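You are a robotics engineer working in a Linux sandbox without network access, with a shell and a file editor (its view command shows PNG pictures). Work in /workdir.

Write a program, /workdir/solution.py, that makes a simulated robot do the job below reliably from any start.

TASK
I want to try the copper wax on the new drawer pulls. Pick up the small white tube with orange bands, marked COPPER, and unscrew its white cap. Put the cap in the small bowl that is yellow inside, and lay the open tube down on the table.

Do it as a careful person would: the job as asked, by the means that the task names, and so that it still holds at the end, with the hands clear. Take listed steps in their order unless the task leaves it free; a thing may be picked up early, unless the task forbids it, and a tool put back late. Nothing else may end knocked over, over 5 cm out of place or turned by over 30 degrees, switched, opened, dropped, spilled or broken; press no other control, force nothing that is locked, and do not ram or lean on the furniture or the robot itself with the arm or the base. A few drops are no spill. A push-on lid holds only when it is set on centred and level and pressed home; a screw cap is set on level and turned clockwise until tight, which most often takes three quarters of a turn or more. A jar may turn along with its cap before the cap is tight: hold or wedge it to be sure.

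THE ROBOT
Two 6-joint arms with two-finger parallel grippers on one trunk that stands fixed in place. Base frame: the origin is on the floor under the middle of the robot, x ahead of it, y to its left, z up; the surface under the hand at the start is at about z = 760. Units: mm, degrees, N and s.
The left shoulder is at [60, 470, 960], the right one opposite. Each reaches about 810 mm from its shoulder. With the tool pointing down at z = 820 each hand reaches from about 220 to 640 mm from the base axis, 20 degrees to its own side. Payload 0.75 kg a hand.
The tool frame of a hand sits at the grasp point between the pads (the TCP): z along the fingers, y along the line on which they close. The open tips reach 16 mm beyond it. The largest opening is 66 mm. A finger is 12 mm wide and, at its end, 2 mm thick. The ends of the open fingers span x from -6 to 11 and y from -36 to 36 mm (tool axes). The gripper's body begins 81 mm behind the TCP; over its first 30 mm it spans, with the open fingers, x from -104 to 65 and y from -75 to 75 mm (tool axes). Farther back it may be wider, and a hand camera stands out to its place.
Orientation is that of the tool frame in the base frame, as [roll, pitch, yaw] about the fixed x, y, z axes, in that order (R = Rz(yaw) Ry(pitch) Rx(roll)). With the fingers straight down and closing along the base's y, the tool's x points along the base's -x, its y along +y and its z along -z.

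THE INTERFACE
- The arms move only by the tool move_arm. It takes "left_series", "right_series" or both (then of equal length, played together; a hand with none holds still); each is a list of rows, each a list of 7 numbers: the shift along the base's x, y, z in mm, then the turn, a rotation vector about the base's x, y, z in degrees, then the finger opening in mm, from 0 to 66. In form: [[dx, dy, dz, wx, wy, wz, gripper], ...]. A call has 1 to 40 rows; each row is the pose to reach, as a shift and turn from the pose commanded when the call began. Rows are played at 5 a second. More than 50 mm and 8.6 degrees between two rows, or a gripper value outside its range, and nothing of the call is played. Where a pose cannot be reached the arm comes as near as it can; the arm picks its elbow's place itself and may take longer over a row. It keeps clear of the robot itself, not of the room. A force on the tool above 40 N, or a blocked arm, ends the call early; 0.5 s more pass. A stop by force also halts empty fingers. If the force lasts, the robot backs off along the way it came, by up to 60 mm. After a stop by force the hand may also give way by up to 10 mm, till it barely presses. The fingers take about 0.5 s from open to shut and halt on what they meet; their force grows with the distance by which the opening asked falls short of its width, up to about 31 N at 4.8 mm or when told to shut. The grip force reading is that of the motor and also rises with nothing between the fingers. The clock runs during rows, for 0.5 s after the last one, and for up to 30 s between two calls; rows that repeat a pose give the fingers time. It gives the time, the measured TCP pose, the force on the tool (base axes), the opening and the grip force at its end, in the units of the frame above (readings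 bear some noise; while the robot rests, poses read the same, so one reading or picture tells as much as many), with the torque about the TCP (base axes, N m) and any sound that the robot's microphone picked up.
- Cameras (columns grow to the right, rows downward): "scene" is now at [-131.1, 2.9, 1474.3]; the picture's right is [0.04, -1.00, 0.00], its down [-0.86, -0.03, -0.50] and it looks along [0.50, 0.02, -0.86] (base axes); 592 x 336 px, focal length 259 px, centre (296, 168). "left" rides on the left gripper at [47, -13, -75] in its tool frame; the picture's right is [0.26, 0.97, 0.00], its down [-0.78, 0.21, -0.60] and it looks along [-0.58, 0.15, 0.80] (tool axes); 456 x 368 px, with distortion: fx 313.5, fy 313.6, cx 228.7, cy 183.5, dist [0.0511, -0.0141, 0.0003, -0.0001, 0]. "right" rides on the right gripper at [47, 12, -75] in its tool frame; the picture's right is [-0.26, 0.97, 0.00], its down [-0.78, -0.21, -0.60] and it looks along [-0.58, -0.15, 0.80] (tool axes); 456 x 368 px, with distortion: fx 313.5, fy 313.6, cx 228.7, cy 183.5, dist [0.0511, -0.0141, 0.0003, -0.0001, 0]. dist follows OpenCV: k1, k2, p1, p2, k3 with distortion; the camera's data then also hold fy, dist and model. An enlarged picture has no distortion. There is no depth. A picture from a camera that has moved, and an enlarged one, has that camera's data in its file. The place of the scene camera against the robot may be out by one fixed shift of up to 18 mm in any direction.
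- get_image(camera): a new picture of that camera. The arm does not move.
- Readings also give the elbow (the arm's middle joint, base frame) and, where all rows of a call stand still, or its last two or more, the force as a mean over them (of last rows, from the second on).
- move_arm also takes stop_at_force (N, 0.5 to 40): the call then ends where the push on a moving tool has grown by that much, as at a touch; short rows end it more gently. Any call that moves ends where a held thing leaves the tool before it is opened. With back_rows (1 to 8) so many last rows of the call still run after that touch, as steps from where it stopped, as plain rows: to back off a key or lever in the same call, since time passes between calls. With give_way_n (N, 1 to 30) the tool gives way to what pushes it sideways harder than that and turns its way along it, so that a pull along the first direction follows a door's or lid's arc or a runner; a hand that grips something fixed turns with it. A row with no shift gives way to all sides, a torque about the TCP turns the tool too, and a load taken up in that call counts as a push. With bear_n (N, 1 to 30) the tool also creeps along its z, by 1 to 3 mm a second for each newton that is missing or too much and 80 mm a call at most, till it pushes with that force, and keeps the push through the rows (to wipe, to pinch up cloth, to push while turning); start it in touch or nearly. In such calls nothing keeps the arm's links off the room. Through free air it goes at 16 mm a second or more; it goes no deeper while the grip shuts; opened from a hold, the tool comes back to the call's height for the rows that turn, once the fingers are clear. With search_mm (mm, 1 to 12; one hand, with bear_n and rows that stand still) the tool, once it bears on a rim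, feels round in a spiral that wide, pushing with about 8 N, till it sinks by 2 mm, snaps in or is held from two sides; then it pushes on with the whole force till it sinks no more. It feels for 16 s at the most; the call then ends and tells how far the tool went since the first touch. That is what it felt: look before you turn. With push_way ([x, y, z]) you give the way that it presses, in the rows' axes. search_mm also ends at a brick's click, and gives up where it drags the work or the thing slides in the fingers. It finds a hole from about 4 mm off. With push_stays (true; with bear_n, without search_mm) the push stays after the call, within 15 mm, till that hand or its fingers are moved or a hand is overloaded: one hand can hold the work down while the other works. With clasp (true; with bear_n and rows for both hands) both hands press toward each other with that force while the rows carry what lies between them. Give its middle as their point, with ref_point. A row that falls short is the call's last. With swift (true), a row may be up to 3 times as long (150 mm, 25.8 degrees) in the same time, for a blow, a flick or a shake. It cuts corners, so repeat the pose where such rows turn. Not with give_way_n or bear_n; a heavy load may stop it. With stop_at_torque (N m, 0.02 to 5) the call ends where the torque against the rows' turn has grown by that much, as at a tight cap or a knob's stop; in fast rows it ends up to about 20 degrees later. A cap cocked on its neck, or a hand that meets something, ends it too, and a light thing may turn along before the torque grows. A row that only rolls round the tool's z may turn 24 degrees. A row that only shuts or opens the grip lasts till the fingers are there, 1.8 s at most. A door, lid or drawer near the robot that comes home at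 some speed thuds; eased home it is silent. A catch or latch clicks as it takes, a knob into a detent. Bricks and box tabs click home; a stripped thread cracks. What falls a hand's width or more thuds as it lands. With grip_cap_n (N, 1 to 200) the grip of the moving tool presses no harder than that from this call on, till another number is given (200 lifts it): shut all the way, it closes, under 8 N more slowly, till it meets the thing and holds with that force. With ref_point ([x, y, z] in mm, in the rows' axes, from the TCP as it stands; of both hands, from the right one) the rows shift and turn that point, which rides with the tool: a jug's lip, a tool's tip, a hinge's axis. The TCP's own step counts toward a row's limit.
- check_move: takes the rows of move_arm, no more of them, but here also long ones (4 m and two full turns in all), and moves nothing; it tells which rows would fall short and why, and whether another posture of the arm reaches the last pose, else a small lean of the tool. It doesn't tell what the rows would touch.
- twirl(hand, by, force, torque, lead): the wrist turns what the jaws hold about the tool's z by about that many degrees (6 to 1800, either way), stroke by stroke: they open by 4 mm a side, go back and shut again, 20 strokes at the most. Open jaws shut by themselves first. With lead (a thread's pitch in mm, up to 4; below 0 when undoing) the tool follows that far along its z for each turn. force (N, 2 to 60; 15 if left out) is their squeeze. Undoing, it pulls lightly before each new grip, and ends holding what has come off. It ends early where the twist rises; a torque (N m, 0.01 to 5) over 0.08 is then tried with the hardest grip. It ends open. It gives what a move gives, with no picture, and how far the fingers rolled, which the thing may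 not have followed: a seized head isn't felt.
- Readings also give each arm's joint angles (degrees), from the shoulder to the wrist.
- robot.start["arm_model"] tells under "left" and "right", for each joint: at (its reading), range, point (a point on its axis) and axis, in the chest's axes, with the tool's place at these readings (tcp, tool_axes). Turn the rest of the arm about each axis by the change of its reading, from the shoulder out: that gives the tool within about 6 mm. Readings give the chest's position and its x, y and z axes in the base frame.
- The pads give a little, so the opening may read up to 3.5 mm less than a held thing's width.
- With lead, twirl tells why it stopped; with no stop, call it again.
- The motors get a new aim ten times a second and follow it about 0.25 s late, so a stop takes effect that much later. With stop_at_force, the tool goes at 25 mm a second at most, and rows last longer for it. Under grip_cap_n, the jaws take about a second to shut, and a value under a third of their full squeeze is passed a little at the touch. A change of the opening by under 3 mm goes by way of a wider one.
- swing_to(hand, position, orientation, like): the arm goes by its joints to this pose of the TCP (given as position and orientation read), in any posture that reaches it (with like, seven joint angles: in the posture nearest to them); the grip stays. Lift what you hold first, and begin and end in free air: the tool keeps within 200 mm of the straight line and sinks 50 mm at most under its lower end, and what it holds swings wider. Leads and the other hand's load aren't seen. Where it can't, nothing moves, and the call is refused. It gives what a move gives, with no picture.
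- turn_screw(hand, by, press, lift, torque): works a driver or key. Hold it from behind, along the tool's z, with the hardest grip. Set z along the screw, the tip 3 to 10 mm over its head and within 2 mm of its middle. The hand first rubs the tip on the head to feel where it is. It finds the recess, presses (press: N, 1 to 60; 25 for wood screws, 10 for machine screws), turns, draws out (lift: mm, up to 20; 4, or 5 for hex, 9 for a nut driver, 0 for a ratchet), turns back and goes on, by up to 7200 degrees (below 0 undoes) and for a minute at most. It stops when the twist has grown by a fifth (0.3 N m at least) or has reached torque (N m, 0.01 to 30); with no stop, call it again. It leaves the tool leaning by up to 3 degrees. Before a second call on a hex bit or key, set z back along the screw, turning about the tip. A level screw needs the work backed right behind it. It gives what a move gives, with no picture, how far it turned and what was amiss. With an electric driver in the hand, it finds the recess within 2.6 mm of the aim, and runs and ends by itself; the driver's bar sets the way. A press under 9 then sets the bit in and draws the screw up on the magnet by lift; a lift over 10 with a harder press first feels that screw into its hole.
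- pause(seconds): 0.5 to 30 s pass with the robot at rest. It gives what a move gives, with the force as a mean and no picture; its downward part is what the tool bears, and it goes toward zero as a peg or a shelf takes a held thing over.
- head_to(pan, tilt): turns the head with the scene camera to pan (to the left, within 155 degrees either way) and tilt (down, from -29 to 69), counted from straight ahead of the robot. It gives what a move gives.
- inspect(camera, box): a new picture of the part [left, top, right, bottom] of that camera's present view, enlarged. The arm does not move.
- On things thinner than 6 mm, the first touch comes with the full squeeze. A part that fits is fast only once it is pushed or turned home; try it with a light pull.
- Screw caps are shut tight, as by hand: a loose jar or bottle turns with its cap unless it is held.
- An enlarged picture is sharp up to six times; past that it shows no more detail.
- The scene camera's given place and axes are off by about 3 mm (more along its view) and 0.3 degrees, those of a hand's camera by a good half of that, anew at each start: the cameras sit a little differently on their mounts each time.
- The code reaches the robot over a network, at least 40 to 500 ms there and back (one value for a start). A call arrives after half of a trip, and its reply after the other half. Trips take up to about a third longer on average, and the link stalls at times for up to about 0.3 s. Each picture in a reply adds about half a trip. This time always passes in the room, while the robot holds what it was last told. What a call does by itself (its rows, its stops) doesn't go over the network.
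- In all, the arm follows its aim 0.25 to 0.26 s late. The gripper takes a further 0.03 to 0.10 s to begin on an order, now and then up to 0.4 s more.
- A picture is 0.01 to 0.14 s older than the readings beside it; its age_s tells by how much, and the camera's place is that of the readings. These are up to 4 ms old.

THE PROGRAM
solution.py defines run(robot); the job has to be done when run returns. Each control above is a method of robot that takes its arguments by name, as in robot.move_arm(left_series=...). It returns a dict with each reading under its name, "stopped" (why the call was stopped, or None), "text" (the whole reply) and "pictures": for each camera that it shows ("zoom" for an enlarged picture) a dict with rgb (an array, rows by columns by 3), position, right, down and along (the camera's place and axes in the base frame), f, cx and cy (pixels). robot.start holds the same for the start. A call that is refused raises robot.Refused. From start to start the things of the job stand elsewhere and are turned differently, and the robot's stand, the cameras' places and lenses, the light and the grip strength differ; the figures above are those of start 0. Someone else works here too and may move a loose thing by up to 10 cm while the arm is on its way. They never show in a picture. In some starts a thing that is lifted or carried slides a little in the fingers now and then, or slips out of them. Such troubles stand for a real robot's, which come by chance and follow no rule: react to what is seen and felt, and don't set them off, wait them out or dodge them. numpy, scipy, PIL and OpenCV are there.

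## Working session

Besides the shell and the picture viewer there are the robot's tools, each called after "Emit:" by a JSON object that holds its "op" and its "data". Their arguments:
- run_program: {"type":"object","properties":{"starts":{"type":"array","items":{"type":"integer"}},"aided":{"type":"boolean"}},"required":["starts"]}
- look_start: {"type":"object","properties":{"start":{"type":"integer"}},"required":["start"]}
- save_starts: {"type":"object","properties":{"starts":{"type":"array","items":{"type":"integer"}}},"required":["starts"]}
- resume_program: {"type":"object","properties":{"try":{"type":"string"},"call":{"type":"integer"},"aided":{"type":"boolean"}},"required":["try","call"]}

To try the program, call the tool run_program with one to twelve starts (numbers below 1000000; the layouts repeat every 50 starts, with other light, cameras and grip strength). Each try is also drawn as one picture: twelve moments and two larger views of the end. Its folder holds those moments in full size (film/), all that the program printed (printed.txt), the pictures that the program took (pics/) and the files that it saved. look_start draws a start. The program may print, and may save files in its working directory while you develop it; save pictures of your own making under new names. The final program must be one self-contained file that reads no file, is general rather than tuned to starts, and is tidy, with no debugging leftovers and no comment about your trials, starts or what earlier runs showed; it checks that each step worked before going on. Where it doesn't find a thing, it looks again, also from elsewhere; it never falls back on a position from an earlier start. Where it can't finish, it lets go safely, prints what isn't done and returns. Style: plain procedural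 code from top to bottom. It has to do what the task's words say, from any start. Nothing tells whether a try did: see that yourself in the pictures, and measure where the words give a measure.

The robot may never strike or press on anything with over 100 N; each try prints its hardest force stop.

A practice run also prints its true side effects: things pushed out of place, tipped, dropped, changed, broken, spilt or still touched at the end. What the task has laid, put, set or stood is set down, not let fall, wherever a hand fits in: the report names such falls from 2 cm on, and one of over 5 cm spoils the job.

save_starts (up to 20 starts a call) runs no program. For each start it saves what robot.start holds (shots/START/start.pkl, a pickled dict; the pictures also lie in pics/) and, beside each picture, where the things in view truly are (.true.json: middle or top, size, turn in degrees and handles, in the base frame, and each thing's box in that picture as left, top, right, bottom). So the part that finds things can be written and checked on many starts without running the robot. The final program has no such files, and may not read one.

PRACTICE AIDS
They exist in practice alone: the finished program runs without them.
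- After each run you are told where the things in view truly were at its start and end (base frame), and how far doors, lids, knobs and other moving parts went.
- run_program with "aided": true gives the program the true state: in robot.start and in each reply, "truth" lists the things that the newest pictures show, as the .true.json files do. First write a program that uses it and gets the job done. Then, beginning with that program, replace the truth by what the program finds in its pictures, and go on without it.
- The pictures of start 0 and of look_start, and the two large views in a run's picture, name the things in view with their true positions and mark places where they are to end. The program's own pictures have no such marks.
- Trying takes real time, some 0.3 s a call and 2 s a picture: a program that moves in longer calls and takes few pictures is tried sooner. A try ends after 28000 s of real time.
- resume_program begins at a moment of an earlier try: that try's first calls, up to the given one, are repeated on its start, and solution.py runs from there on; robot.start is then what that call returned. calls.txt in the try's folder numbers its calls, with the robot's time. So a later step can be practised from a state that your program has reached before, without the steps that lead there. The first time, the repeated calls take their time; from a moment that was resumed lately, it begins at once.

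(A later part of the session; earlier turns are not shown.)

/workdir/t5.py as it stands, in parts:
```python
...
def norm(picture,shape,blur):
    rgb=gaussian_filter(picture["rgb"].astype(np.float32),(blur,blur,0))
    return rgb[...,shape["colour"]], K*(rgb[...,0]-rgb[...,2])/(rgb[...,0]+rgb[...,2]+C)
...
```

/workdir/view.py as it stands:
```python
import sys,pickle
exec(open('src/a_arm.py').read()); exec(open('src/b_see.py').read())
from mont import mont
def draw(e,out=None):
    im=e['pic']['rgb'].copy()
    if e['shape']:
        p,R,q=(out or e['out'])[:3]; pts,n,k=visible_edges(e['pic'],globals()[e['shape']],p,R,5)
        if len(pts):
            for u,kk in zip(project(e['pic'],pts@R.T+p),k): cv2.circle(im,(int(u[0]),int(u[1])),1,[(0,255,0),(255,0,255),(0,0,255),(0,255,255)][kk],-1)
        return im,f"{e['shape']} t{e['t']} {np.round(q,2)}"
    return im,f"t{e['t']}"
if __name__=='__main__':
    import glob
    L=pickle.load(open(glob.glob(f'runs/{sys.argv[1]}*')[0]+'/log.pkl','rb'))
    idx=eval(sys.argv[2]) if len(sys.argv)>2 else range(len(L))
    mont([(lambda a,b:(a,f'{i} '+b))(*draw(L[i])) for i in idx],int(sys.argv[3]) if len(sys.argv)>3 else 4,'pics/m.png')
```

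```bash
cd /workdir && cat src/e_job.py; cat src/dev.py; cat src/t_roll.py
```

```text
# ---------------------------------------------------------------- the job

# Squeeze in N: more than about 8 N presses wax out of the tube once its cap is loose.
FIRM, GENTLE = 200.0, 6.0
STROKE_FROM, STROKE_TO = -150.0, 160.0
CAP_IN_FINGERS = 11.0
EASY_GRIP = 8.0
ATTEMPTS = 25


def tube_force():
    return FIRM if job["cap"] == "on the tube" and job["strokes"] == 0 else GENTLE


def check_cap(robot):
    """See whether the tube in the right hand has its cap on."""
    place, axes = carried("right")
    picture = close_up(robot, "right", SHUT_TUBE, place, axes, 12)
    shut, opened = (fit_shape(picture, shape, place, axes, 1.0, 1.0)[2][END_PART] for shape in (SHUT_TUBE, OPEN_TUBE))
    held["right"]["shape"] = SHUT_TUBE if shut > opened else OPEN_TUBE
    if job["cap"] != "in the bowl":
        job["cap"] = "on the tube" if shut > opened else "off"


def fetch_tube(robot):
    """Get the tube into the right hand, moving it nearer first if that hand cannot grip it well where it lies."""
    shape = SHUT_TUBE if job["cap"] == "on the tube" else OPEN_TUBE
    place, axes = find(robot, shape)
    job["view"], job["tube"] = table_view(robot, "scene"), place
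    job["spot"] = free_spot(job["view"], place, job["bowl"], BENCH)
    if plan_grip("right", shape, place, axes, None)[0] <= EASY_GRIP:
        place, axes = look_from_above(robot, "right", shape, place, axes, None)
    if plan_grip("right", shape, place, axes, None)[0] > EASY_GRIP:
        hand = min(SHOULDER, key=lambda side: plan_grip(side, shape, place, axes, job["spot"])[0])
        place, axes = look_from_above(robot, hand, shape, place, axes, job["spot"])
        take(robot, hand, shape, place, axes, tube_force(), job["spot"])
        heading = set_down(robot, hand, job["spot"])[1][:, 0]
        place, axes = look_from_above(robot, "right", shape, job["spot"] + UP * shape["height"], lying(heading), None)
    take(robot, "right", shape, place, axes, tube_force())
    if job["strokes"]:
        check_cap(robot)


def hold_out_tube(robot):
    """Hold the tube over the free spot with its cap pointing up towards the left shoulder."""
    seen = check_held(robot, "right")
    along = held["right"]["axes"][:, 0]
    if not seen or angle_between(along, [1, 0, 0]) > 25 or np.linalg.norm(held["right"]["place"] - [-12, 0, 8]) > 12:
        set_down(robot, "right", job["spot"])
        raise Trouble("the tube sat badly in the hand")
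    place = job["spot"] + UP * 110
    side = unit(np.cross(UP, SHOULDER["left"] - place))
    way = turn(side, -55) @ level(SHOULDER["left"] - place)
    move(robot, "right", place, frame(way, side) @ frame(along, np.array([0.0, -1.0, 0.0])).T, within=20)
    check_held(robot, "right")


def cap_grip_pose(place, axes, back, aside):
    tool = frame(-axes[:, 0], -UP)
    return place + axes[:, 0] * (CAP_END - CAP_IN_FINGERS + TIP + back) + tool[:, 0] * aside, tool


def measure_from_the_side(robot, place, axes):
    """The two arms disagree about where the tube is: let the left hand measure it from where it sees its whole length."""
    opening["left"] = 66
    for aside, radius, angles in ((75, 40, (0, -5, 5, -10, 10)), (45, 25, (0, -4, 4)), (20, 20, (0, -4, 4))):
        move(robot, "left", *cap_grip_pose(place, axes, 35, aside), within=4)
        cap = place + axes[:, 0] * CAP_BASE
        turns = [turn(axes[:, 1], a) @ turn(axes[:, 2], b) for a in angles for b in angles]
        place, axes = look(robot, "left", SHUT_TUBE, [(cap + t @ (place - cap), t @ axes) for t in turns], radius, least=0.5)
    return place, axes


def close_in_on_cap(robot, place, axes, first):
    """Bring the open left fingers round the cap, in line with the tube; returns the tube's pose as that hand sees it."""
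    opening["left"] = 36
    for back in (first, 0, 0, 0, 0):
        move(robot, "left", *cap_grip_pose(place, axes, back, 0), within=1.5)
        place, axes = look(robot, "left", SHUT_TUBE, [(place, axes)], 15, least=0.5, give_degrees=0.5)
        if np.linalg.norm(cap_grip_pose(place, axes, 0, 0)[0] - pose("left")[0]) < 2:
            return place, axes
    raise Trouble("the left hand does not settle on the cap")


def roll_left_wrist(robot, to):
    command(robot, "left", np.append(commanded["left"][:5], to), swing=12)


def deepen_grip(robot):
    """While the left hand holds the tube by its cap, shift the right fingers if it has crept towards their tips."""
    depth = held["right"]["place"][2] + held["right"]["axes"][2, 0] * SHUT_TUBE["grip"]
    if depth > TIP - 3.5:
        place, axes = carried("right")
        set_fingers(robot, "right", 32)
        shift(robot, "right", pose("right")[1][:, 2] * (depth - 7), within=1.5, step=5)
        set_fingers(robot, "right", 0, tube_force())
        note_held("right", SHUT_TUBE, place, axes)
        check_held(robot, "right")


def cap_comes_away(robot):
    """Pull lightly on the cap and tell whether it leaves the tube; if not, take the pull off again."""
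    before = commanded["left"]
    out = -pose("left")[1][:, 2]
    check_held(robot, "right")
    apart = pose("left")[0] - carried("right")[0]
    for least in (2, 5):
        shift(robot, "left", out * 10, step=3)
        check_held(robot, "right")
        gap = (pose("left")[0] - carried("right")[0] - apart) @ out
        print("    pulled", gap)  # DEV
        if gap < least:
            break
    else:
        return True
    command(robot, "left", before)
    return False


def left_has_tube():
    return held["left"] and held["left"]["shape"] is not LOOSE_CAP


def note_cap_in_left_hand():
    tcp, tool = pose("left")
    note_held("left", LOOSE_CAP, tcp + tool[:, 2] * (TIP - CAP_IN_FINGERS + (CAP_END - CAP_BASE) / 2), tool @ UPRIGHT)
    job["cap"] = "off"


def unscrew(robot):
    """Turn the cap anticlockwise with the left wrist, stroke by stroke, until it comes away."""
    hold_out_tube(robot)
    place, axes = close_in_on_cap(robot, *measure_from_the_side(robot, *carried("right")), 16)
    for stroke in range(5):
        straight = commanded["left"][5]
        was_place, was_axes = carried("right")
        note_held("left", SHUT_TUBE, place, axes)
        tcp, tool = pose("left")
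        roll_left_wrist(robot, STROKE_FROM)
        if np.linalg.norm(pose("left")[0] - tcp) > 3:
            move(robot, "left", tcp, frame(tool[:, 2], pose("left")[1][:, 0]), within=1.5)
        if not 11 < set_fingers(robot, "left", 0, FIRM) < 17:
            raise Trouble("the left hand has missed the cap")
        deepen_grip(robot)
        job["strokes"] += 1
        roll_left_wrist(robot, STROKE_TO)
        set_fingers(robot, "right", 0, GENTLE)
        if cap_comes_away(robot):
            break
        set_fingers(robot, "left", 30)
        roll_left_wrist(robot, straight)
        check_held(robot, "right")
        now_place, now_axes = carried("right")
        place, axes = close_in_on_cap(robot, place + now_place - was_place, now_axes @ was_axes.T @ axes, 0)
    else:
        job["strokes"] = 0
        set_fingers(robot, "right", 0, FIRM)
        raise Trouble("the cap does not come off")
    shift(robot, "left", -pose("left")[1][:, 2] * 25, step=6)
    check_held(robot, "right")
    check_cap(robot)
    if job["cap"] != "off":
        raise Trouble("the cap is still on the tube")
    note_cap_in_left_hand()
    check_held(robot, "left")


def fetch_cap(robot):
    """Pick up the cap from where it has fallen, unless it is in the bowl already."""
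    for camera, view in table_views(robot):
        if shows_cap_in_bowl(view):
            job["cap"] = "in the bowl"
            return park(robot, "left")
        for place, axes in list(sightings(robot, LOOSE_CAP, camera, view)):
            try:
                place, axes = look_from_above(robot, "left", LOOSE_CAP, place, axes, job["bowl"])
            except Trouble as trouble:
                print("Looking on:", trouble)
            else:
                return take(robot, "left", LOOSE_CAP, place, axes, FIRM, job["bowl"])
    raise Trouble("the cap was not found")


def release_pose(bowl):
    """The pose in which the left hand holds the cap just over the bottom of the bowl."""
    for lean in range(0, -37, -4):
        tool = tilted(SHOULDER["left"] - bowl, lean, 0)
        tcp = bowl + UP * (BOWL_FLOOR - BOWL_HEIGHT + LOOSE_CAP["height"] + 3) - tool @ held["left"]["place"]
        if reachable("left", tcp, tool, EASY_STRETCH if lean > -24 else FULL_STRETCH - 4):
            return tcp, tool
    raise Trouble("the left hand cannot reach the bowl")


def put_cap_in_bowl(robot):
    park(robot, "right")
    bowl, axes = job["bowl"], UPRIGHT
    tcp, tool = release_pose(bowl)
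    travel(robot, "left", backed_off(tcp, tool, 120), tool)
    for back in (65, 0):
        bowl, axes = look(robot, "left", BOWL, [(bowl, axes)], 40, least=0.4, give_degrees=3)
        tcp, tool = release_pose(bowl)
        move(robot, "left", backed_off(tcp, tool, back), tool, within=6, step=12)
    ahead = yellow(robot.get_image(camera="left")["pictures"]["left"])
    if ahead[:len(ahead) // 4].mean() < 0.3:
        raise Trouble("the bowl is not under the cap")
    check_held(robot, "left")
    let_go(robot, "left", 26)
    opening["left"] = 66
    move(robot, "left", within_reach("left", backed_off(tcp, tool, 70), tool, EASY_STRETCH), tool)
    job["bowl"] = look(robot, "left", BOWL, [(bowl, axes)], 40, least=0.4, give_degrees=3)[0]
    if not shows_cap_in_bowl(top_view(close_up(robot, "left", BOWL, job["bowl"], UPRIGHT, 0))):
        raise Trouble("the cap is not seen in the bowl")
    job["cap"] = "in the bowl"
    park(robot, "left")


def lay_tube_down(robot):
    job["spot"] = free_spot(job["view"], job["tube"], job["bowl"], job["spot"])
    axes = set_down(robot, "right", job["spot"])[1]
    if abs(axes[2, 0]) > 0.4:
        raise Trouble("the tube does not lie flat")
    job["tube laid"] = True
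    park(robot, "right")


def take_stock(robot):
    """After a trouble: find out what each hand still holds, and get both hands clear."""
    readings.update(robot.pause(seconds=1))
    for hand in SHOULDER:
        if not grips_something(hand):
            held[hand] = None
    if held["right"] and left_has_tube():
        check_held(robot, "right")
        if np.linalg.norm(carried("left")[0] - carried("right")[0]) < 22:
            held["left"] = None
        else:
            note_cap_in_left_hand()
    for hand in SHOULDER:
        if not held[hand]:
            if pose(hand)[0][2] < 960:
                let_go(robot, hand, 36)
            park(robot, hand)
            swing(robot, hand, *parked(hand))
    if left_has_tube():
        roll_left_wrist(robot, 0)
        if check_held(robot, "left") or not job["strokes"]:
            set_down(robot, "left", job["spot"])
        else:
            note_cap_in_left_hand()
    for hand in ("right", "left"):
        park(robot, hand)
    if held["right"] and check_held(robot, "right") and job["strokes"]:
        check_cap(robot)


def work(robot):
    """Do whatever is still to be done."""
    job["bowl"] = find(robot, BOWL)[0]
    while not job["tube laid"]:
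        if held["left"]:
            put_cap_in_bowl(robot)
        elif not held["right"]:
            fetch_tube(robot)
        elif job["cap"] == "on the tube":
            unscrew(robot)
        elif job["cap"] == "off":
            fetch_cap(robot)
        else:
            lay_tube_down(robot)


def give_up(robot):
    """Set down whatever is in the hands and say what is left undone."""
    for hand, aside in (("right", 0), ("left", 70)):
        try:
            take_stock(robot)
            if held[hand] and grips_something(hand):
                set_down(robot, hand, job["spot"] + [0, aside, 0])
            held[hand] = None
            park(robot, hand)
        except (Trouble, robot.Refused) as trouble:
            print("While letting go:", trouble)
    if job["cap"] == "on the tube":
        print("Not done: the cap is not unscrewed.")
    if job["cap"] != "in the bowl":
        print("Not done: the cap is not in the bowl.")
    if not job["tube laid"]:
        print("Not done: the open tube is not known to be laid down.")


def run(robot):
    readings.update(robot.start)
    note_cameras(robot.start)
    commanded.update({hand: at_rest(hand) for hand in SHOULDER})
    for attempt in range(ATTEMPTS):
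        try:
            if attempt == 0:
                for hand in SHOULDER:
                    swing(robot, hand, *parked(hand))
            else:
                take_stock(robot)
            work(robot)
            print("Done: the cap is in the bowl and the open tube lies on the table.")
            return
        except (Trouble, robot.Refused) as trouble:
            print("Trouble:", trouble)
    give_up(robot)

# ================= development hooks
import pickle, time
np.set_printoptions(precision=1, suppress=True, linewidth=170)
LOG=[]
def truth(r,name):
    for x in r.get('truth') or []:
        if x['name']==name: return x
_locate=locate
def locate(picture,shape,guesses,radius,*a,**k):
    t=time.time(); out=_locate(picture,shape,guesses,radius,*a,**k)
    name=[n for n,v in globals().items() if v is shape][0]
    LOG.append(dict(pic=picture,shape=name,guesses=guesses,radius=radius,a=a,k=k,out=out,t=readings.get('t'),read={k:v for k,v in readings.items() if k not in('pictures','text')}))
    print('  see',len(LOG)-1,name,out[0],'ax',np.round(out[1][:,0]*100),'d',out[0]-guesses[0][0],'q',np.round(np.array(out[2])*100),'%.1fs'%(time.time()-t))
    return out
def snap(robot,cam,box=None):
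    p=robot.inspect(camera=cam,box=box)['pictures']['zoom'] if box else robot.get_image(camera=cam)['pictures'][cam]
    LOG.append(dict(pic=p,shape=None,t=readings.get('t'))); return p
_move=move
def move(robot,hand,place,axes,*a,**k):
    n=CALLS[0]
    try: _move(robot,hand,place,axes,*a,**k)
    finally:
        p,R=pose(hand); print('t=%.0f'%readings['t'],hand,np.round(place),'err',p-place,turn_between(axes,R),'F',readings[hand+'_wrist_force'],'open',readings[hand+'_opening'],readings[hand+'_grip_force'],'calls',CALLS[0]-n)
CALLS=[0]
_play=play
def play(robot,hand,path,**k):
    CALLS[0]+=1; s=_play(robot,hand,path,**k)
    ex=[l for l in readings['text'].split('\n') if not l.startswith(('t:','left_','right_','chest','head')) and 'joints allow' not in l]
    if ex or s: print('   !!',s,ex)
    return s
_run=run
def run(robot):
    import sys,io
    so=sys.stdout; sys.stdout=buf=io.StringIO()
    try: _run(robot)
    finally:
        sys.stdout=so; pickle.dump(LOG,open('log.pkl','wb')); open('trace.txt','w').write(buf.getvalue())
        import itertools; print('\n'.join('%s x%d'%(k,len(list(g))) for k,g in itertools.groupby(l.replace('; the commanded pose is now the measured one','')[:120] for l in buf.getvalue().split('\n') if l and not l.startswith(('  ','t'+'=')))))
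def _wrap(name,show):
    f=globals()[name]
    def g(*a,**k):
        out=f(*a,**k); print('   ',name,show(out,*a,**k)); return out
    globals()[name]=g
_wrap('plan_grip',lambda o,h,*a:(h,round(float(o[0]),1),o[1]))
_wrap('free_spot',lambda o,*a:o)
_wrap('set_fingers',lambda o,r,h,w,force=None:(h,w,force,o,readings[h+'_grip_force']))
_wrap('check_held',lambda o,r,h:'%s %s %s %s %s'%(o,h,held[h]['place'],held[h]['axes'][:,0]*100,held[h]['axes'][:,1]*100))
_wrap('cap_comes_away',lambda o,r:o)
_wrap('check_cap',lambda o,*a:job['cap'])
_fit=fit_shape
def fit_shape(picture,shape,place,axes,a,b):
    out=_fit(picture,shape,place,axes,a,b)
    if a==1.0:
        LOG.append(dict(pic=picture,shape=[n for n,v in globals().items() if v is shape][0],out=out,t=readings.get('t'))); print('  capfit',len(LOG)-1,np.round(np.array(out[2])*100))
    return out
_ts=take_stock
def take_stock(robot):
    print('   STOCK t',readings['t'],job['cap'],{h:held[h] and held[h]['shape']['name'] for h in held}); snap(robot,'left'); snap(robot,'right'); _ts(robot)
ATTEMPTS=8
_cs=shows_cap_in_bowl
def shows_cap_in_bowl(view):
    out=_cs(view); LOG.append(dict(pic=view,shape=None,spots=[],t=readings.get('t'))); print('  inbowl',len(LOG)-1,out); return out

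_rl=roll_left_wrist
def roll_left_wrist(robot,to):
    if to!=STROKE_FROM: return _rl(robot,to)
    place,axes=carried('left'); tcp0=pose('left')[0]
    for a in (-75,-120,-150,-75,0,75,150):
        _rl(robot,a)
        tcp,tool=pose('left')
        pic=close_up(robot,'left',SHUT_TUBE,place,axes,12)
        p,R,q=locate(pic,SHUT_TUBE,[(place,axes)],15,give_degrees=2)
        print('ROLL',a,'read drift',tcp-tcp0,'cap in tool',tool.T@(p+R[:,0]*39-tcp),np.round(np.array(q)*100))
    raise SystemError('test over')
_run3=run
def run(robot):
    try: _run3(robot)
    except SystemError: pass
```

```bash
cd /workdir && ls runs | tail -8; grep -h ROLL runs/031_*/trace.txt; cat v2.py; cat ed.py; cat out.sh
```

```text
030_start5
030_start6
030_start8
030_start9
031_start10
031_start13
031_start26
031_start36
ROLL -75 read drift [1.1 0.  0.6] cap in tool [-4.  -5.1 11.8] [48. 85. 64.]
ROLL -120 read drift [0.3 0.4 0.3] cap in tool [-4.7 -3.8  9.7] [54. 90. 35.]
ROLL -150 read drift [ 0.1 -0.4  0.7] cap in tool [-7.2 -2.7 10.7] [58. 92. 47.]
ROLL -75 read drift [ 0.7 -0.1  1.1] cap in tool [-3.8 -5.  12.7] [43. 84. 62.]
ROLL 0 read drift [ 1.  -0.2  1.3] cap in tool [ 0.8 -1.  12.2] [61. 97. 96.]
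ROLL 75 read drift [ 0.7 -1.2  1.7] cap in tool [-1.5  5.2 10.4] [ 74. 100.  38.]
ROLL 150 read drift [ 0.9 -0.2  1.3] cap in tool [-7.3  2.7 10.7] [46. 84. 68.]
ROLL -75 read drift [0.4 0.2 0.4] cap in tool [-0.8 -0.1 10.3] [55. 96. 98.]
ROLL -120 read drift [ 0.5 -0.2  1. ] cap in tool [ 0.6 -0.7  8.5] [ 57.  94. 100.]
ROLL -150 read drift [ 1.2 -0.8  1.3] cap in tool [-1.6 -0.8 10.1] [72. 89. 65.]
ROLL -75 read drift [ 0.7 -0.6  1. ] cap in tool [-0.1 -0.8 10. ] [56. 96. 96.]
ROLL 0 read drift [ 0.2 -1.1  2.7] cap in tool [ 1.1  0.9 11.9] [67. 97. 92.]
ROLL 75 read drift [ 0.9 -1.2  2.8] cap in tool [1.  1.9 9.7] [ 57. 100. 100.]
ROLL 150 read drift [ 0.6 -1.4  2.6] cap in tool [-2.   0.2 10.2] [ 70. 100.  86.]
ROLL -75 read drift [-0.5  0.2 -0.3] cap in tool [-1.4  1.   8.7] [ 65. 100.  83.]
ROLL -120 read drift [0.2 0.4 0. ] cap in tool [-1.8  2.3  8.6] [ 55.  96. 100.]
ROLL -150 read drift [-0.3  0.2  0.1] cap in tool [-1.4  2.5 10.3] [44. 95. 72.]
ROLL -75 read drift [ 0.5 -0.2  0.9] cap in tool [-2.  -0.2  8.8] [ 68. 100.  86.]
ROLL 0 read drift [0.6 0.2 0.9] cap in tool [-1.1 -1.4 11. ] [58. 92. 99.]
ROLL 75 read drift [0.6 0.1 1. ] cap in tool [3.1 0.5 8.3] [ 71. 100.  95.]
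ROLL 150 read drift [ 0.2 -0.3  1.1] cap in tool [0.5 3.1 9.4] [ 29. 100.  47.]
ROLL -75 read drift [-0.2 -0.6  0.5] cap in tool [ 0.2 -2.   9.7] [68. 96. 96.]
ROLL -120 read drift [-0.2 -0.6  0.6] cap in tool [-1.2 -2.2  8.9] [ 55. 100. 100.]
ROLL -150 read drift [ 0.4 -0.2  0.6] cap in tool [-3.7 -0.7 10.3] [61. 92. 65.]
ROLL -75 read drift [1.2 0.1 0.7] cap in tool [-1.5 -2.5 10. ] [ 62. 100.  94.]
ROLL 0 read drift [ 0.4 -0.3  1. ] cap in tool [ 1.2  0.2 10.9] [74. 95. 98.]
ROLL 75 read drift [ 0.6 -0.6  1.4] cap in tool [0.8 3.1 8.9] [ 71. 100. 100.]
ROLL 150 read drift [-0.1 -1.4  1.2] cap in tool [-5.1  1.2 10.9] [35. 79. 95.]
import sys,glob
exec(open('view.py').read().split("if __name__")[0])
items=[]
for spec in sys.argv[1:]:
    run,idx=spec.split(':')
    L=pickle.load(open(glob.glob(f'runs/{run}')[0]+'/log.pkl','rb'))
    for i in eval('['+idx+']'):
        if L[i]['shape']=='TUBE_BODY': L[i]['shape']='SHUT_TUBE'
        a,b=draw(L[i]); items.append((a,f'{run[-7:]} {i} '+b))
mont(items,4 if len(items)>6 else 3,'pics/m.png')
def sub(path, old, new):
    s=open(path).read(); assert s.count(old)==1, (path, old, s.count(old))
    open(path,'w').write(s.replace(old,new))
A,B,C,D,E=['/workdir/src/'+f for f in ('a_arm.py','b_see.py','c_find.py','d_pick.py','e_job.py')]
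#!/bin/bash
# out.sh RUN PATTERN
for d in runs/$1*; do echo "== $d"; grep -E "$2" $d/trace.txt | cut -c1-${3:-170}; done
```

```bash
cd /workdir && ls shots | tr '\n' ' '; echo; cat runs/030_start10/printed.txt | head -20; grep -n -E "set_fingers|Trouble|STOCK" runs/030_start10/trace.txt | cut -c1-160 | head -40
```

```text
0 1 10 11 12 13 14 15 16 17 18 19 2 20 21 22 23 24 25 26 27 28 29 3 30 31 32 33 34 35 36 37 38 39 4 5 6 7 8 9 
[340.0, 100.3, 1035.3]
Trouble: the left hand was stopped: stopped in row 3 (left hand): the force on the tool passed its limit at 40 N (the re x1
Trouble: the left hand has missed the cap x2
Trouble: the tube sat badly in the hand x1
TEST: mode right_stroke2 dropping from right x1
Done: the cap is in the bowl and the open tube lies on the table. x1
17:Trouble: the left hand was stopped: stopped in row 3 (left hand): the force on the tool passed its limit at 40 N (the readings are from after the stop); the 
18:   STOCK t 37.9 on the tube {'left': None, 'right': None}
20:    set_fingers ('left', 36, None, 36.1, 0.0)
74:    set_fingers ('left', 0, 200.0, 21.9, 24.2)
93:    set_fingers ('left', 36.0, None, 35.9, 0.1)
121:    set_fingers ('right', 0, 200.0, 19.7, 23.9)
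158:    set_fingers ('left', 0, 200.0, 0.0, 18.8)
159:Trouble: the left hand has missed the cap
160:   STOCK t 195.9 on the tube {'left': 'tube', 'right': 'tube'}
162:    set_fingers ('left', 36, None, 36.0, 0.2)
203:    set_fingers ('left', 0, 200.0, 0.1, 19.0)
204:Trouble: the left hand has missed the cap
205:   STOCK t 247.3 on the tube {'left': 'tube', 'right': 'tube'}
207:    set_fingers ('left', 36, None, 36.0, 0.1)
233:    set_fingers ('right', 36.0, None, 36.0, 0.0)
239:Trouble: the tube sat badly in the hand
240:   STOCK t 288.5 on the tube {'left': None, 'right': None}
242:    set_fingers ('right', 36, None, 36.0, 0.0)
272:    set_fingers ('right', 0, 200.0, 19.7, 23.9)
309:    set_fingers ('left', 0, 200.0, 12.5, 24.1)
314:    set_fingers ('right', 0, 6.0, 18.6, 7.3)
325:    set_fingers ('left', 30, None, 30.4, 0.0)
343:    set_fingers ('left', 0, 200.0, 12.1, 23.7)
346:    set_fingers ('right', 34, None, 33.6, 0.0)
348:    set_fingers ('right', 0, None, 18.4, 5.4)
353:    set_fingers ('right', 0, 6.0, 18.9, 5.8)
389:    set_fingers ('left', 26, None, 25.5, 0.0)
411:    set_fingers ('right', 36.0, None, 35.9, 0.0)
```

```bash
cd /workdir && cat > fing.py <<'EOF'
import pickle,sys,numpy as np,cv2
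from scipy.spatial.transform import Rotation
ims=[]
for s in sys.argv[2:]:
    S=pickle.load(open(f'shots/{s}/start.pkl','rb'))
    h=sys.argv[1]
    p=S['pictures'][h]; P=np.array(S[h+'_position']); R=Rotation.from_euler('xyz',S[h+'_orientation'],degrees=True).as_matrix()
    im=p['rgb'].copy(); im=cv2.resize(im,None,fx=2,fy=2,interpolation=cv2.INTER_CUBIC)
    print(s,np.round(R.T@(p['position']-P),1),np.round(R.T@p['along'],3),p['f'],p['cx'],p['cy'],S[h+'_opening'])
    for x in (-6,6):
        for y in (-33,33):
            w=P+R@np.array([x,y,16.])-p['position']; c=np.array([w@p['right'],w@p['down'],w@p['along']])
            uv=cv2.projectPoints(c[None],np.zeros(3),np.zeros(3),np.array([[p['f'],0,p['cx']],[0,p.get('fy',p['f']),p['cy']],[0,0,1]]),np.array(p['dist']))[0].ravel()
            cv2.circle(im,(int(uv[0]*2),int(uv[1]*2)),2,(255,0,0),-1)
    cv2.putText(im,s,(10,30),0,1,(255,255,0),2)
    ims.append(im[:,:,::-1])
while len(ims)%2: ims.append(ims[0]*0)
cv2.imwrite('pics/m.png',np.vstack([np.hstack(ims[i:i+2]) for i in range(0,len(ims),2)]))
EOF
python3 fing.py left 10 13 0 1
```

```text
10 [ 46.3 -11.5 -75.5] [-0.577  0.153  0.802] 313.5 228.7 183.5 66.2
13 [ 47.6 -11.9 -75.5] [-0.577  0.153  0.802] 313.5 228.7 183.5 66.0
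0 [ 47.7 -13.6 -75.6] [-0.577  0.153  0.802] 313.5 228.7 183.5 66.0
1 [ 47.8 -13.  -75.5] [-0.576  0.152  0.803] 313.5 228.7 183.5 65.8
```

View /workdir/pics/m.png

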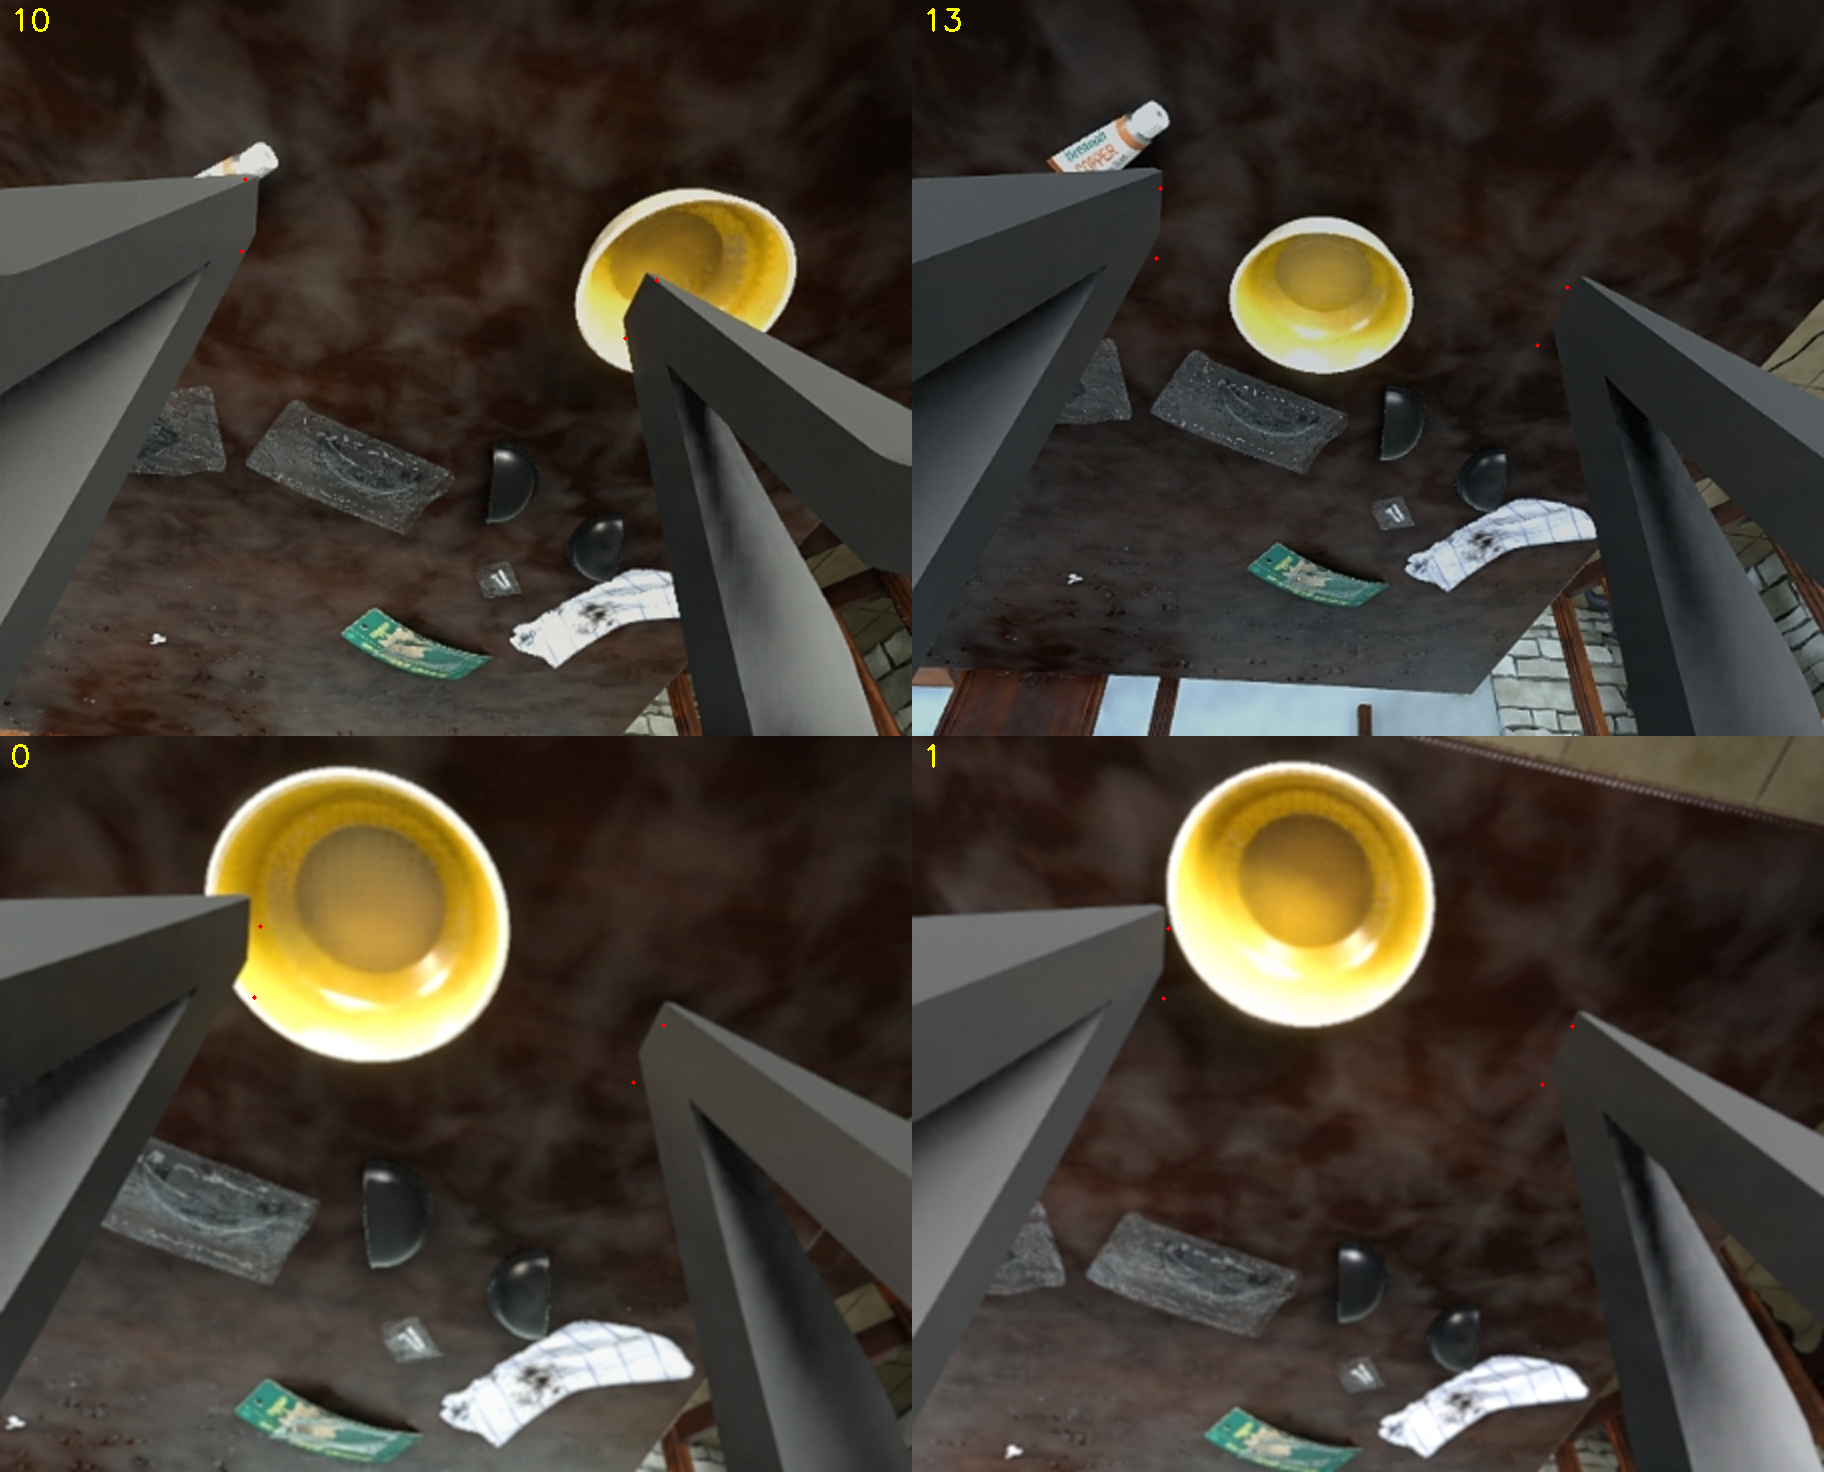

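```bash
cd /workdir && cat > fing2.py <<'EOF'
import pickle,sys,numpy as np,cv2
from scipy.spatial.transform import Rotation
from scipy.ndimage import map_coordinates
def load(s,h):
    S=pickle.load(open(f'shots/{s}/start.pkl','rb'))
    p=dict(S['pictures'][h]); P=np.array(S[h+'_position']); R=Rotation.from_euler('xyz',S[h+'_orientation'],degrees=True).as_matrix()
    K=np.array([[p['f'],0,p['cx']],[0,p['f'],p['cy']],[0,0,1]])
    p['rgb']=cv2.undistort(p['rgb'],K,np.array(p['dist']))
    p['position']=R.T@(p['position']-P)
    for k in('right','down','along'): p[k]=R.T@p[k]
    return p,S[h+'_opening']
def project(picture, points):
    offset = np.asarray(points, float) - picture["position"]
    depth = np.maximum(offset @ picture["along"], 1.0)
    return np.stack([picture["cx"] + picture["f"] * (offset @ picture["right"]) / depth,
                     picture["cy"] + picture["f"] * (offset @ picture["down"]) / depth], -1)
def face(p,y,k=8):
    z,x=np.meshgrid(np.arange(25,-35,-1/k),np.arange(25,-20,-1/k))
    px=project(p,np.dstack([x,np.full_like(x,y),z]))-0.5
    return cv2.remap(p['rgb'],px.astype(np.float32),None,cv2.INTER_CUBIC)
if __name__=='__main__':
    rows=[]
    for s in sys.argv[1:]:
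        row=[]
        for h in('left','right'):
            p,o=load(s,h)
            for y in(-33,33):
                im=(255*(np.clip(face(p,y)/160,0,1))**0.6).astype(np.uint8).copy()
                for zz in (16,0,-20): cv2.line(im,((25-zz)*8,0),((25-zz)*8,10),(255,0,0),1)
                for xx in (-10,0,10): cv2.line(im,(0,(25-xx)*8),(10,(25-xx)*8),(255,0,0),1)
                row.append(im)
        rows.append(np.hstack(row))
    cv2.imwrite('pics/m.png',np.vstack(rows)[:,:,::-1])
EOF
python3 fing2.py 10 13 5 22
```

```text
(no output)
```

View /workdir/pics/m.png

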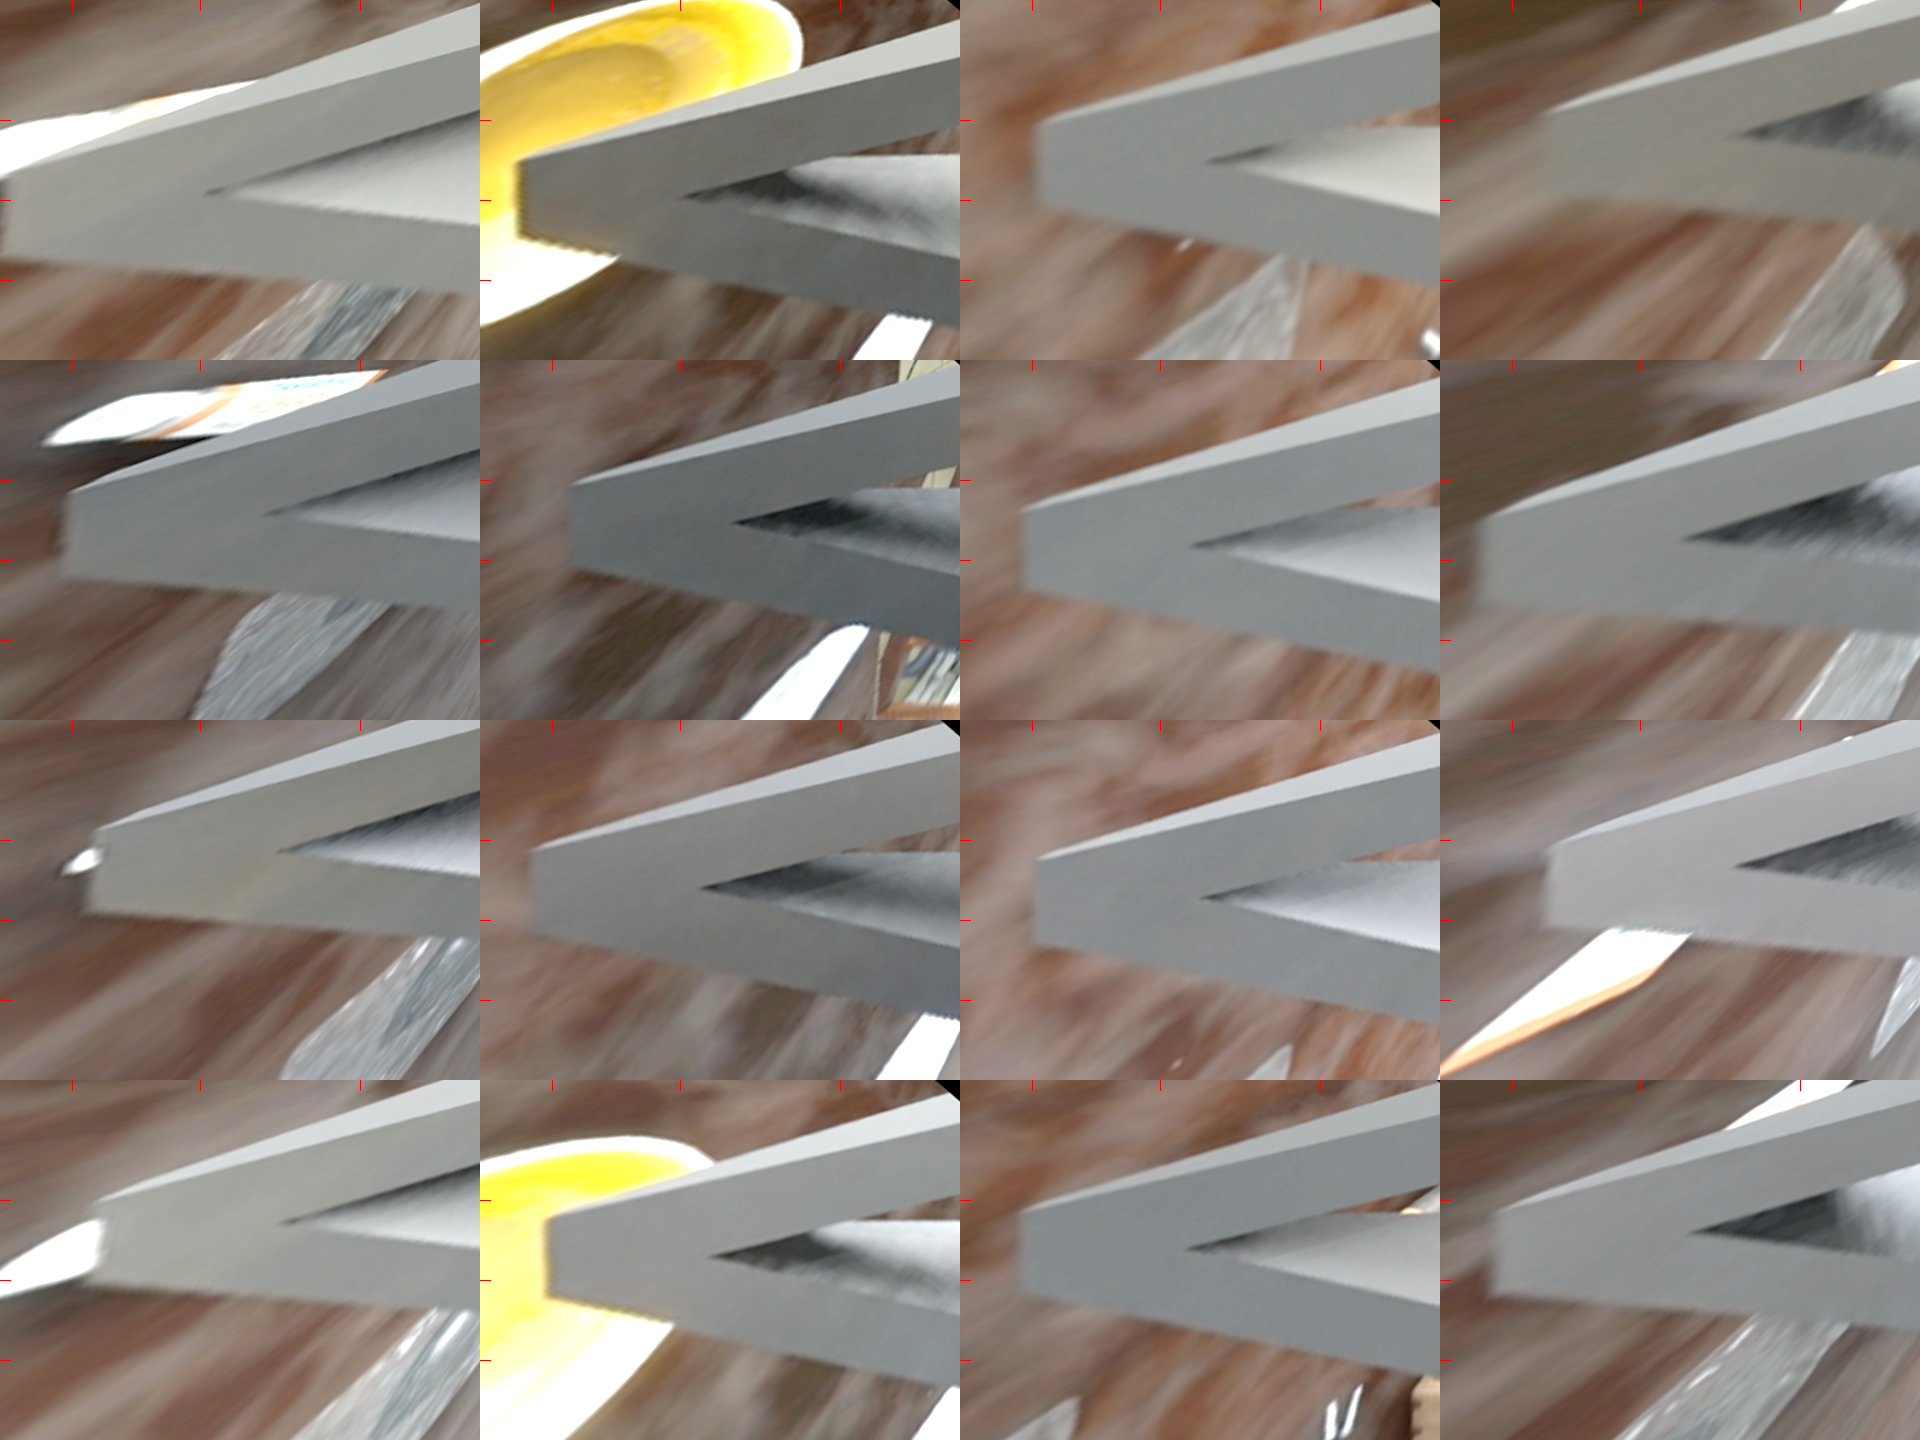

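```bash
cd /workdir && cat > fing3.py <<'EOF'
import pickle,sys,numpy as np,cv2,time
from scipy.ndimage import gaussian_filter,map_coordinates
from scipy.optimize import minimize
from fing2 import load,project,face
# corners (x, y, z) of the +y finger, y measured from the pad plane: segments given by their two ends
def segs_from(C):
    C=C.reshape(-1,3)
    S=np.array([[C[0],C[1]],[C[1],C[2]],[C[2],C[3]],[C[4],C[5]],[C[5],C[6]]])
    return S
def points(S,o):
    t=np.linspace(0.08,0.92,14)[None,:,None]
    P=S[:,:1]*(1-t)+S[:,1:]*t+[0,o/2,0]
    return np.concatenate([P,P*[1,-1,1]])
def slopes(p,blur):
    g=gaussian_filter(p['rgb'].astype(np.float32),(blur,blur,0))
    d,r=np.gradient(g,axis=(0,1))
    s=np.sqrt((d**2+r**2).sum(2,keepdims=True))+3
    return np.dstack([r/s,d/s])
def score(p,sl,P,offs,each=False):
    px=project(p,P[None]-offs[:,None,None])
    n=px[:,:,-1]-px[:,:,0]; n=n[...,::-1]*[1,-1]/np.linalg.norm(n,axis=-1,keepdims=True)
    q=(px-0.5).astype(np.float32).reshape(len(offs),-1,2)
    v=np.concatenate([cv2.remap(sl[...,k:k+3].copy(),q,None,cv2.INTER_LINEAR) for k in(0,3)],-1).reshape(*px.shape[:3],2,3).mean(2)
    e=np.linalg.norm((v*n[...,None]).sum(2),axis=-1)
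    return e if each else e.mean(1)
def search(p,P):
    A=np.array([p['right'],p['down'],2.5*p['along']]); best=np.zeros(3)
    for blur,step,n in((1.5,0.5,10),(0.8,0.125,5)):
        offs=best+(np.indices((2*n+1,)*3).reshape(3,-1).T-n)*step@A
        sc=score(p,slopes(p,blur),P,offs); best=offs[sc.argmax()]
    return best,sc.max()
if __name__=='__main__':
    D=[(s,h)+load(s,h) for s in range(40) for h in('left','right')]
    C=np.array([[19,0,-20],[8.7,0,19],[-1.6,0,19],[-7,0,-20],[10,0,-25],[4.5,0,-3],[0.8,0,-25]],float)
    try: C=np.load('C.npy')
    except: pass
    SL=[slopes(d[2],1.0) for d in D]
    for it in range(4):
        R=[search(d[2],points(segs_from(C),66)) for d in D]
        O=np.array([r[0] for r in R]); print('mean score',np.mean([r[1] for r in R]),np.min([r[1] for r in R]),'mean off',O[::2].mean(0).round(2),O[1::2].mean(0).round(2),'std',O.std(0).round(2),flush=True)
        m=O.mean(0)*[1,0,1]; O=O-m; C=C-m
        def f(x):
            P=points(segs_from(C+x.reshape(-1,3)),66)
            return -np.mean([score(d[2],sl,P,o[None])[0] for d,sl,o in zip(D[it%2*2::4]+D[it%2*2+1::4],SL[it%2*2::4]+SL[it%2*2+1::4],list(O[it%2*2::4])+list(O[it%2*2+1::4]))])+2e-4*(x**2).sum()
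        x=minimize(f,np.zeros(C.size),method='L-BFGS-B',options=dict(eps=0.1,maxiter=12)).x
        C=C+x.reshape(-1,3); print(C.round(1).tolist(),flush=True); np.save('C.npy',C)
EOF
time timeout 560 python3 fing3.py
```

```text
mean score 0.5726822272777787 0.4671995630134422 mean off [0.24 0.34 3.61] [ 0.52 -0.65  3.35] std [1.47 1.27 2.09]
[[17.6, 1.1, -22.3], [8.9, -0.8, 14.3], [0.0, -1.4, 12.7], [-8.0, 0.3, -22.7], [10.1, -0.3, -28.0], [3.7, 0.3, -7.3], [-0.7, 0.9, -27.7]]
mean score 0.646080199336968 0.5124093856735825 mean off [-0.16  0.35  0.29] [ 0.4  -0.72  0.13] std [1.47 1.25 1.69]
[[16.3, 2.6, -22.0], [9.3, -1.1, 13.0], [1.3, -1.9, 11.5], [-9.2, 0.5, -22.6], [10.0, -0.5, -27.6], [3.7, 0.1, -7.9], [-0.8, 0.9, -27.7]]
mean score 0.6638309250590153 0.5586699465210229 mean off [-0.33  0.37 -0.09] [ 0.15 -0.7   0.07] std [1.44 1.24 1.66]
[[15.8, 3.2, -21.2], [9.8, -1.4, 11.6], [1.3, -2.4, 9.9], [-9.6, 0.9, -21.2], [10.7, -3.5, -24.7], [4.8, -0.5, -9.0], [-0.6, 0.8, -27.5]]
mean score 0.7135587611920186 0.6149983836320444 mean off [-0.31  0.42 -0.29] [ 0.04 -0.7   0.18] std [1.45 1.25 1.71]
[[15.8, 3.0, -20.8], [9.9, -1.6, 11.6], [1.4, -2.3, 10.1], [-10.0, 1.1, -20.8], [11.0, -3.7, -23.8], [5.2, -0.7, -9.9], [0.1, 0.6, -27.5]]
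real	5m58.675s
user	6m3.770s
sys	0m9.866s
```

```bash
cd /workdir && cat > fing4.py <<'EOF'
import numpy as np,cv2
from fing2 import load,project,face
from fing3 import segs_from,slopes,score,search
from scipy.optimize import least_squares
def pts(Sn,Sf,h):
    t=np.linspace(0.08,0.92,14)[None,:,None]; sg=-1 if h=='left' else 1
    f=lambda S,s:(S[:,:1]*(1-t)+S[:,1:]*t+[0,33,0])*[1,s,1]
    return np.concatenate([f(Sn,sg),f(Sf,-sg)])
Cn=np.array([[21.2,0,-35],[8.5,0,16.25],[-2.1,0,16.9],[-6.2,0,-35],[14.1,0,-35],[5.75,0,-8.5],[2.5,0,-35]])
Cf=np.array([[20.9,0,-35],[9.4,0,13.5],[-1,0,13.5],[-11.3,0,-35],[14,0,-35],[4.6,0,-6.9],[-1.9,0,-35]])
D=[(s,h)+load(s,h) for s in range(40) for h in('left','right')]
R=[search(d[2],pts(segs_from(Cn),segs_from(Cf),d[1])) for d in D]
O=np.array([r[0] for r in R]); print(np.mean([r[1] for r in R]),np.min([r[1] for r in R]),O[::2].mean(0),O[1::2].mean(0),O.std(0))
# aligned average picture as seen from the nominal camera, left-hand convention
M=np.array([[1,-1,1],[1,1,1]]*40); mean=(O*M).mean(0); print('mean',mean)
rows=[]
for near in(1,0):
    ims=[]
    for d,o in zip(D,O):
        p=dict(d[2]); p['position']=p['position']+o
        y=33*(-1 if d[1]=='left' else 1)*(1 if near else -1)
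        ims.append(face(p,y,16).astype(np.float32))
    im=np.median(ims,0); im=(255*np.clip(im/110,0,1)).astype(np.uint8).copy()
    for c in (Cn if near else Cf): cv2.circle(im,(int((25-c[2])*16),int((25-c[0])*16)),3,(255,0,0),-1)
    rows.append(im)
cv2.imwrite('pics/m.png',np.hstack(rows)[:,:,::-1]); np.save('O.npy',O)
EOF
time python3 fing4.py
```

```text
0.614125899566383 0.52396601516185 [ 0.60762012  0.22124751 -1.75699731] [ 0.88938108 -0.42755563 -1.359892  ] [1.44252084 1.17484801 1.8377808 ]
mean [ 0.7485006  -0.32440157 -1.55844465]
real	0m51.158s
user	0m49.619s
sys	0m7.226s
```

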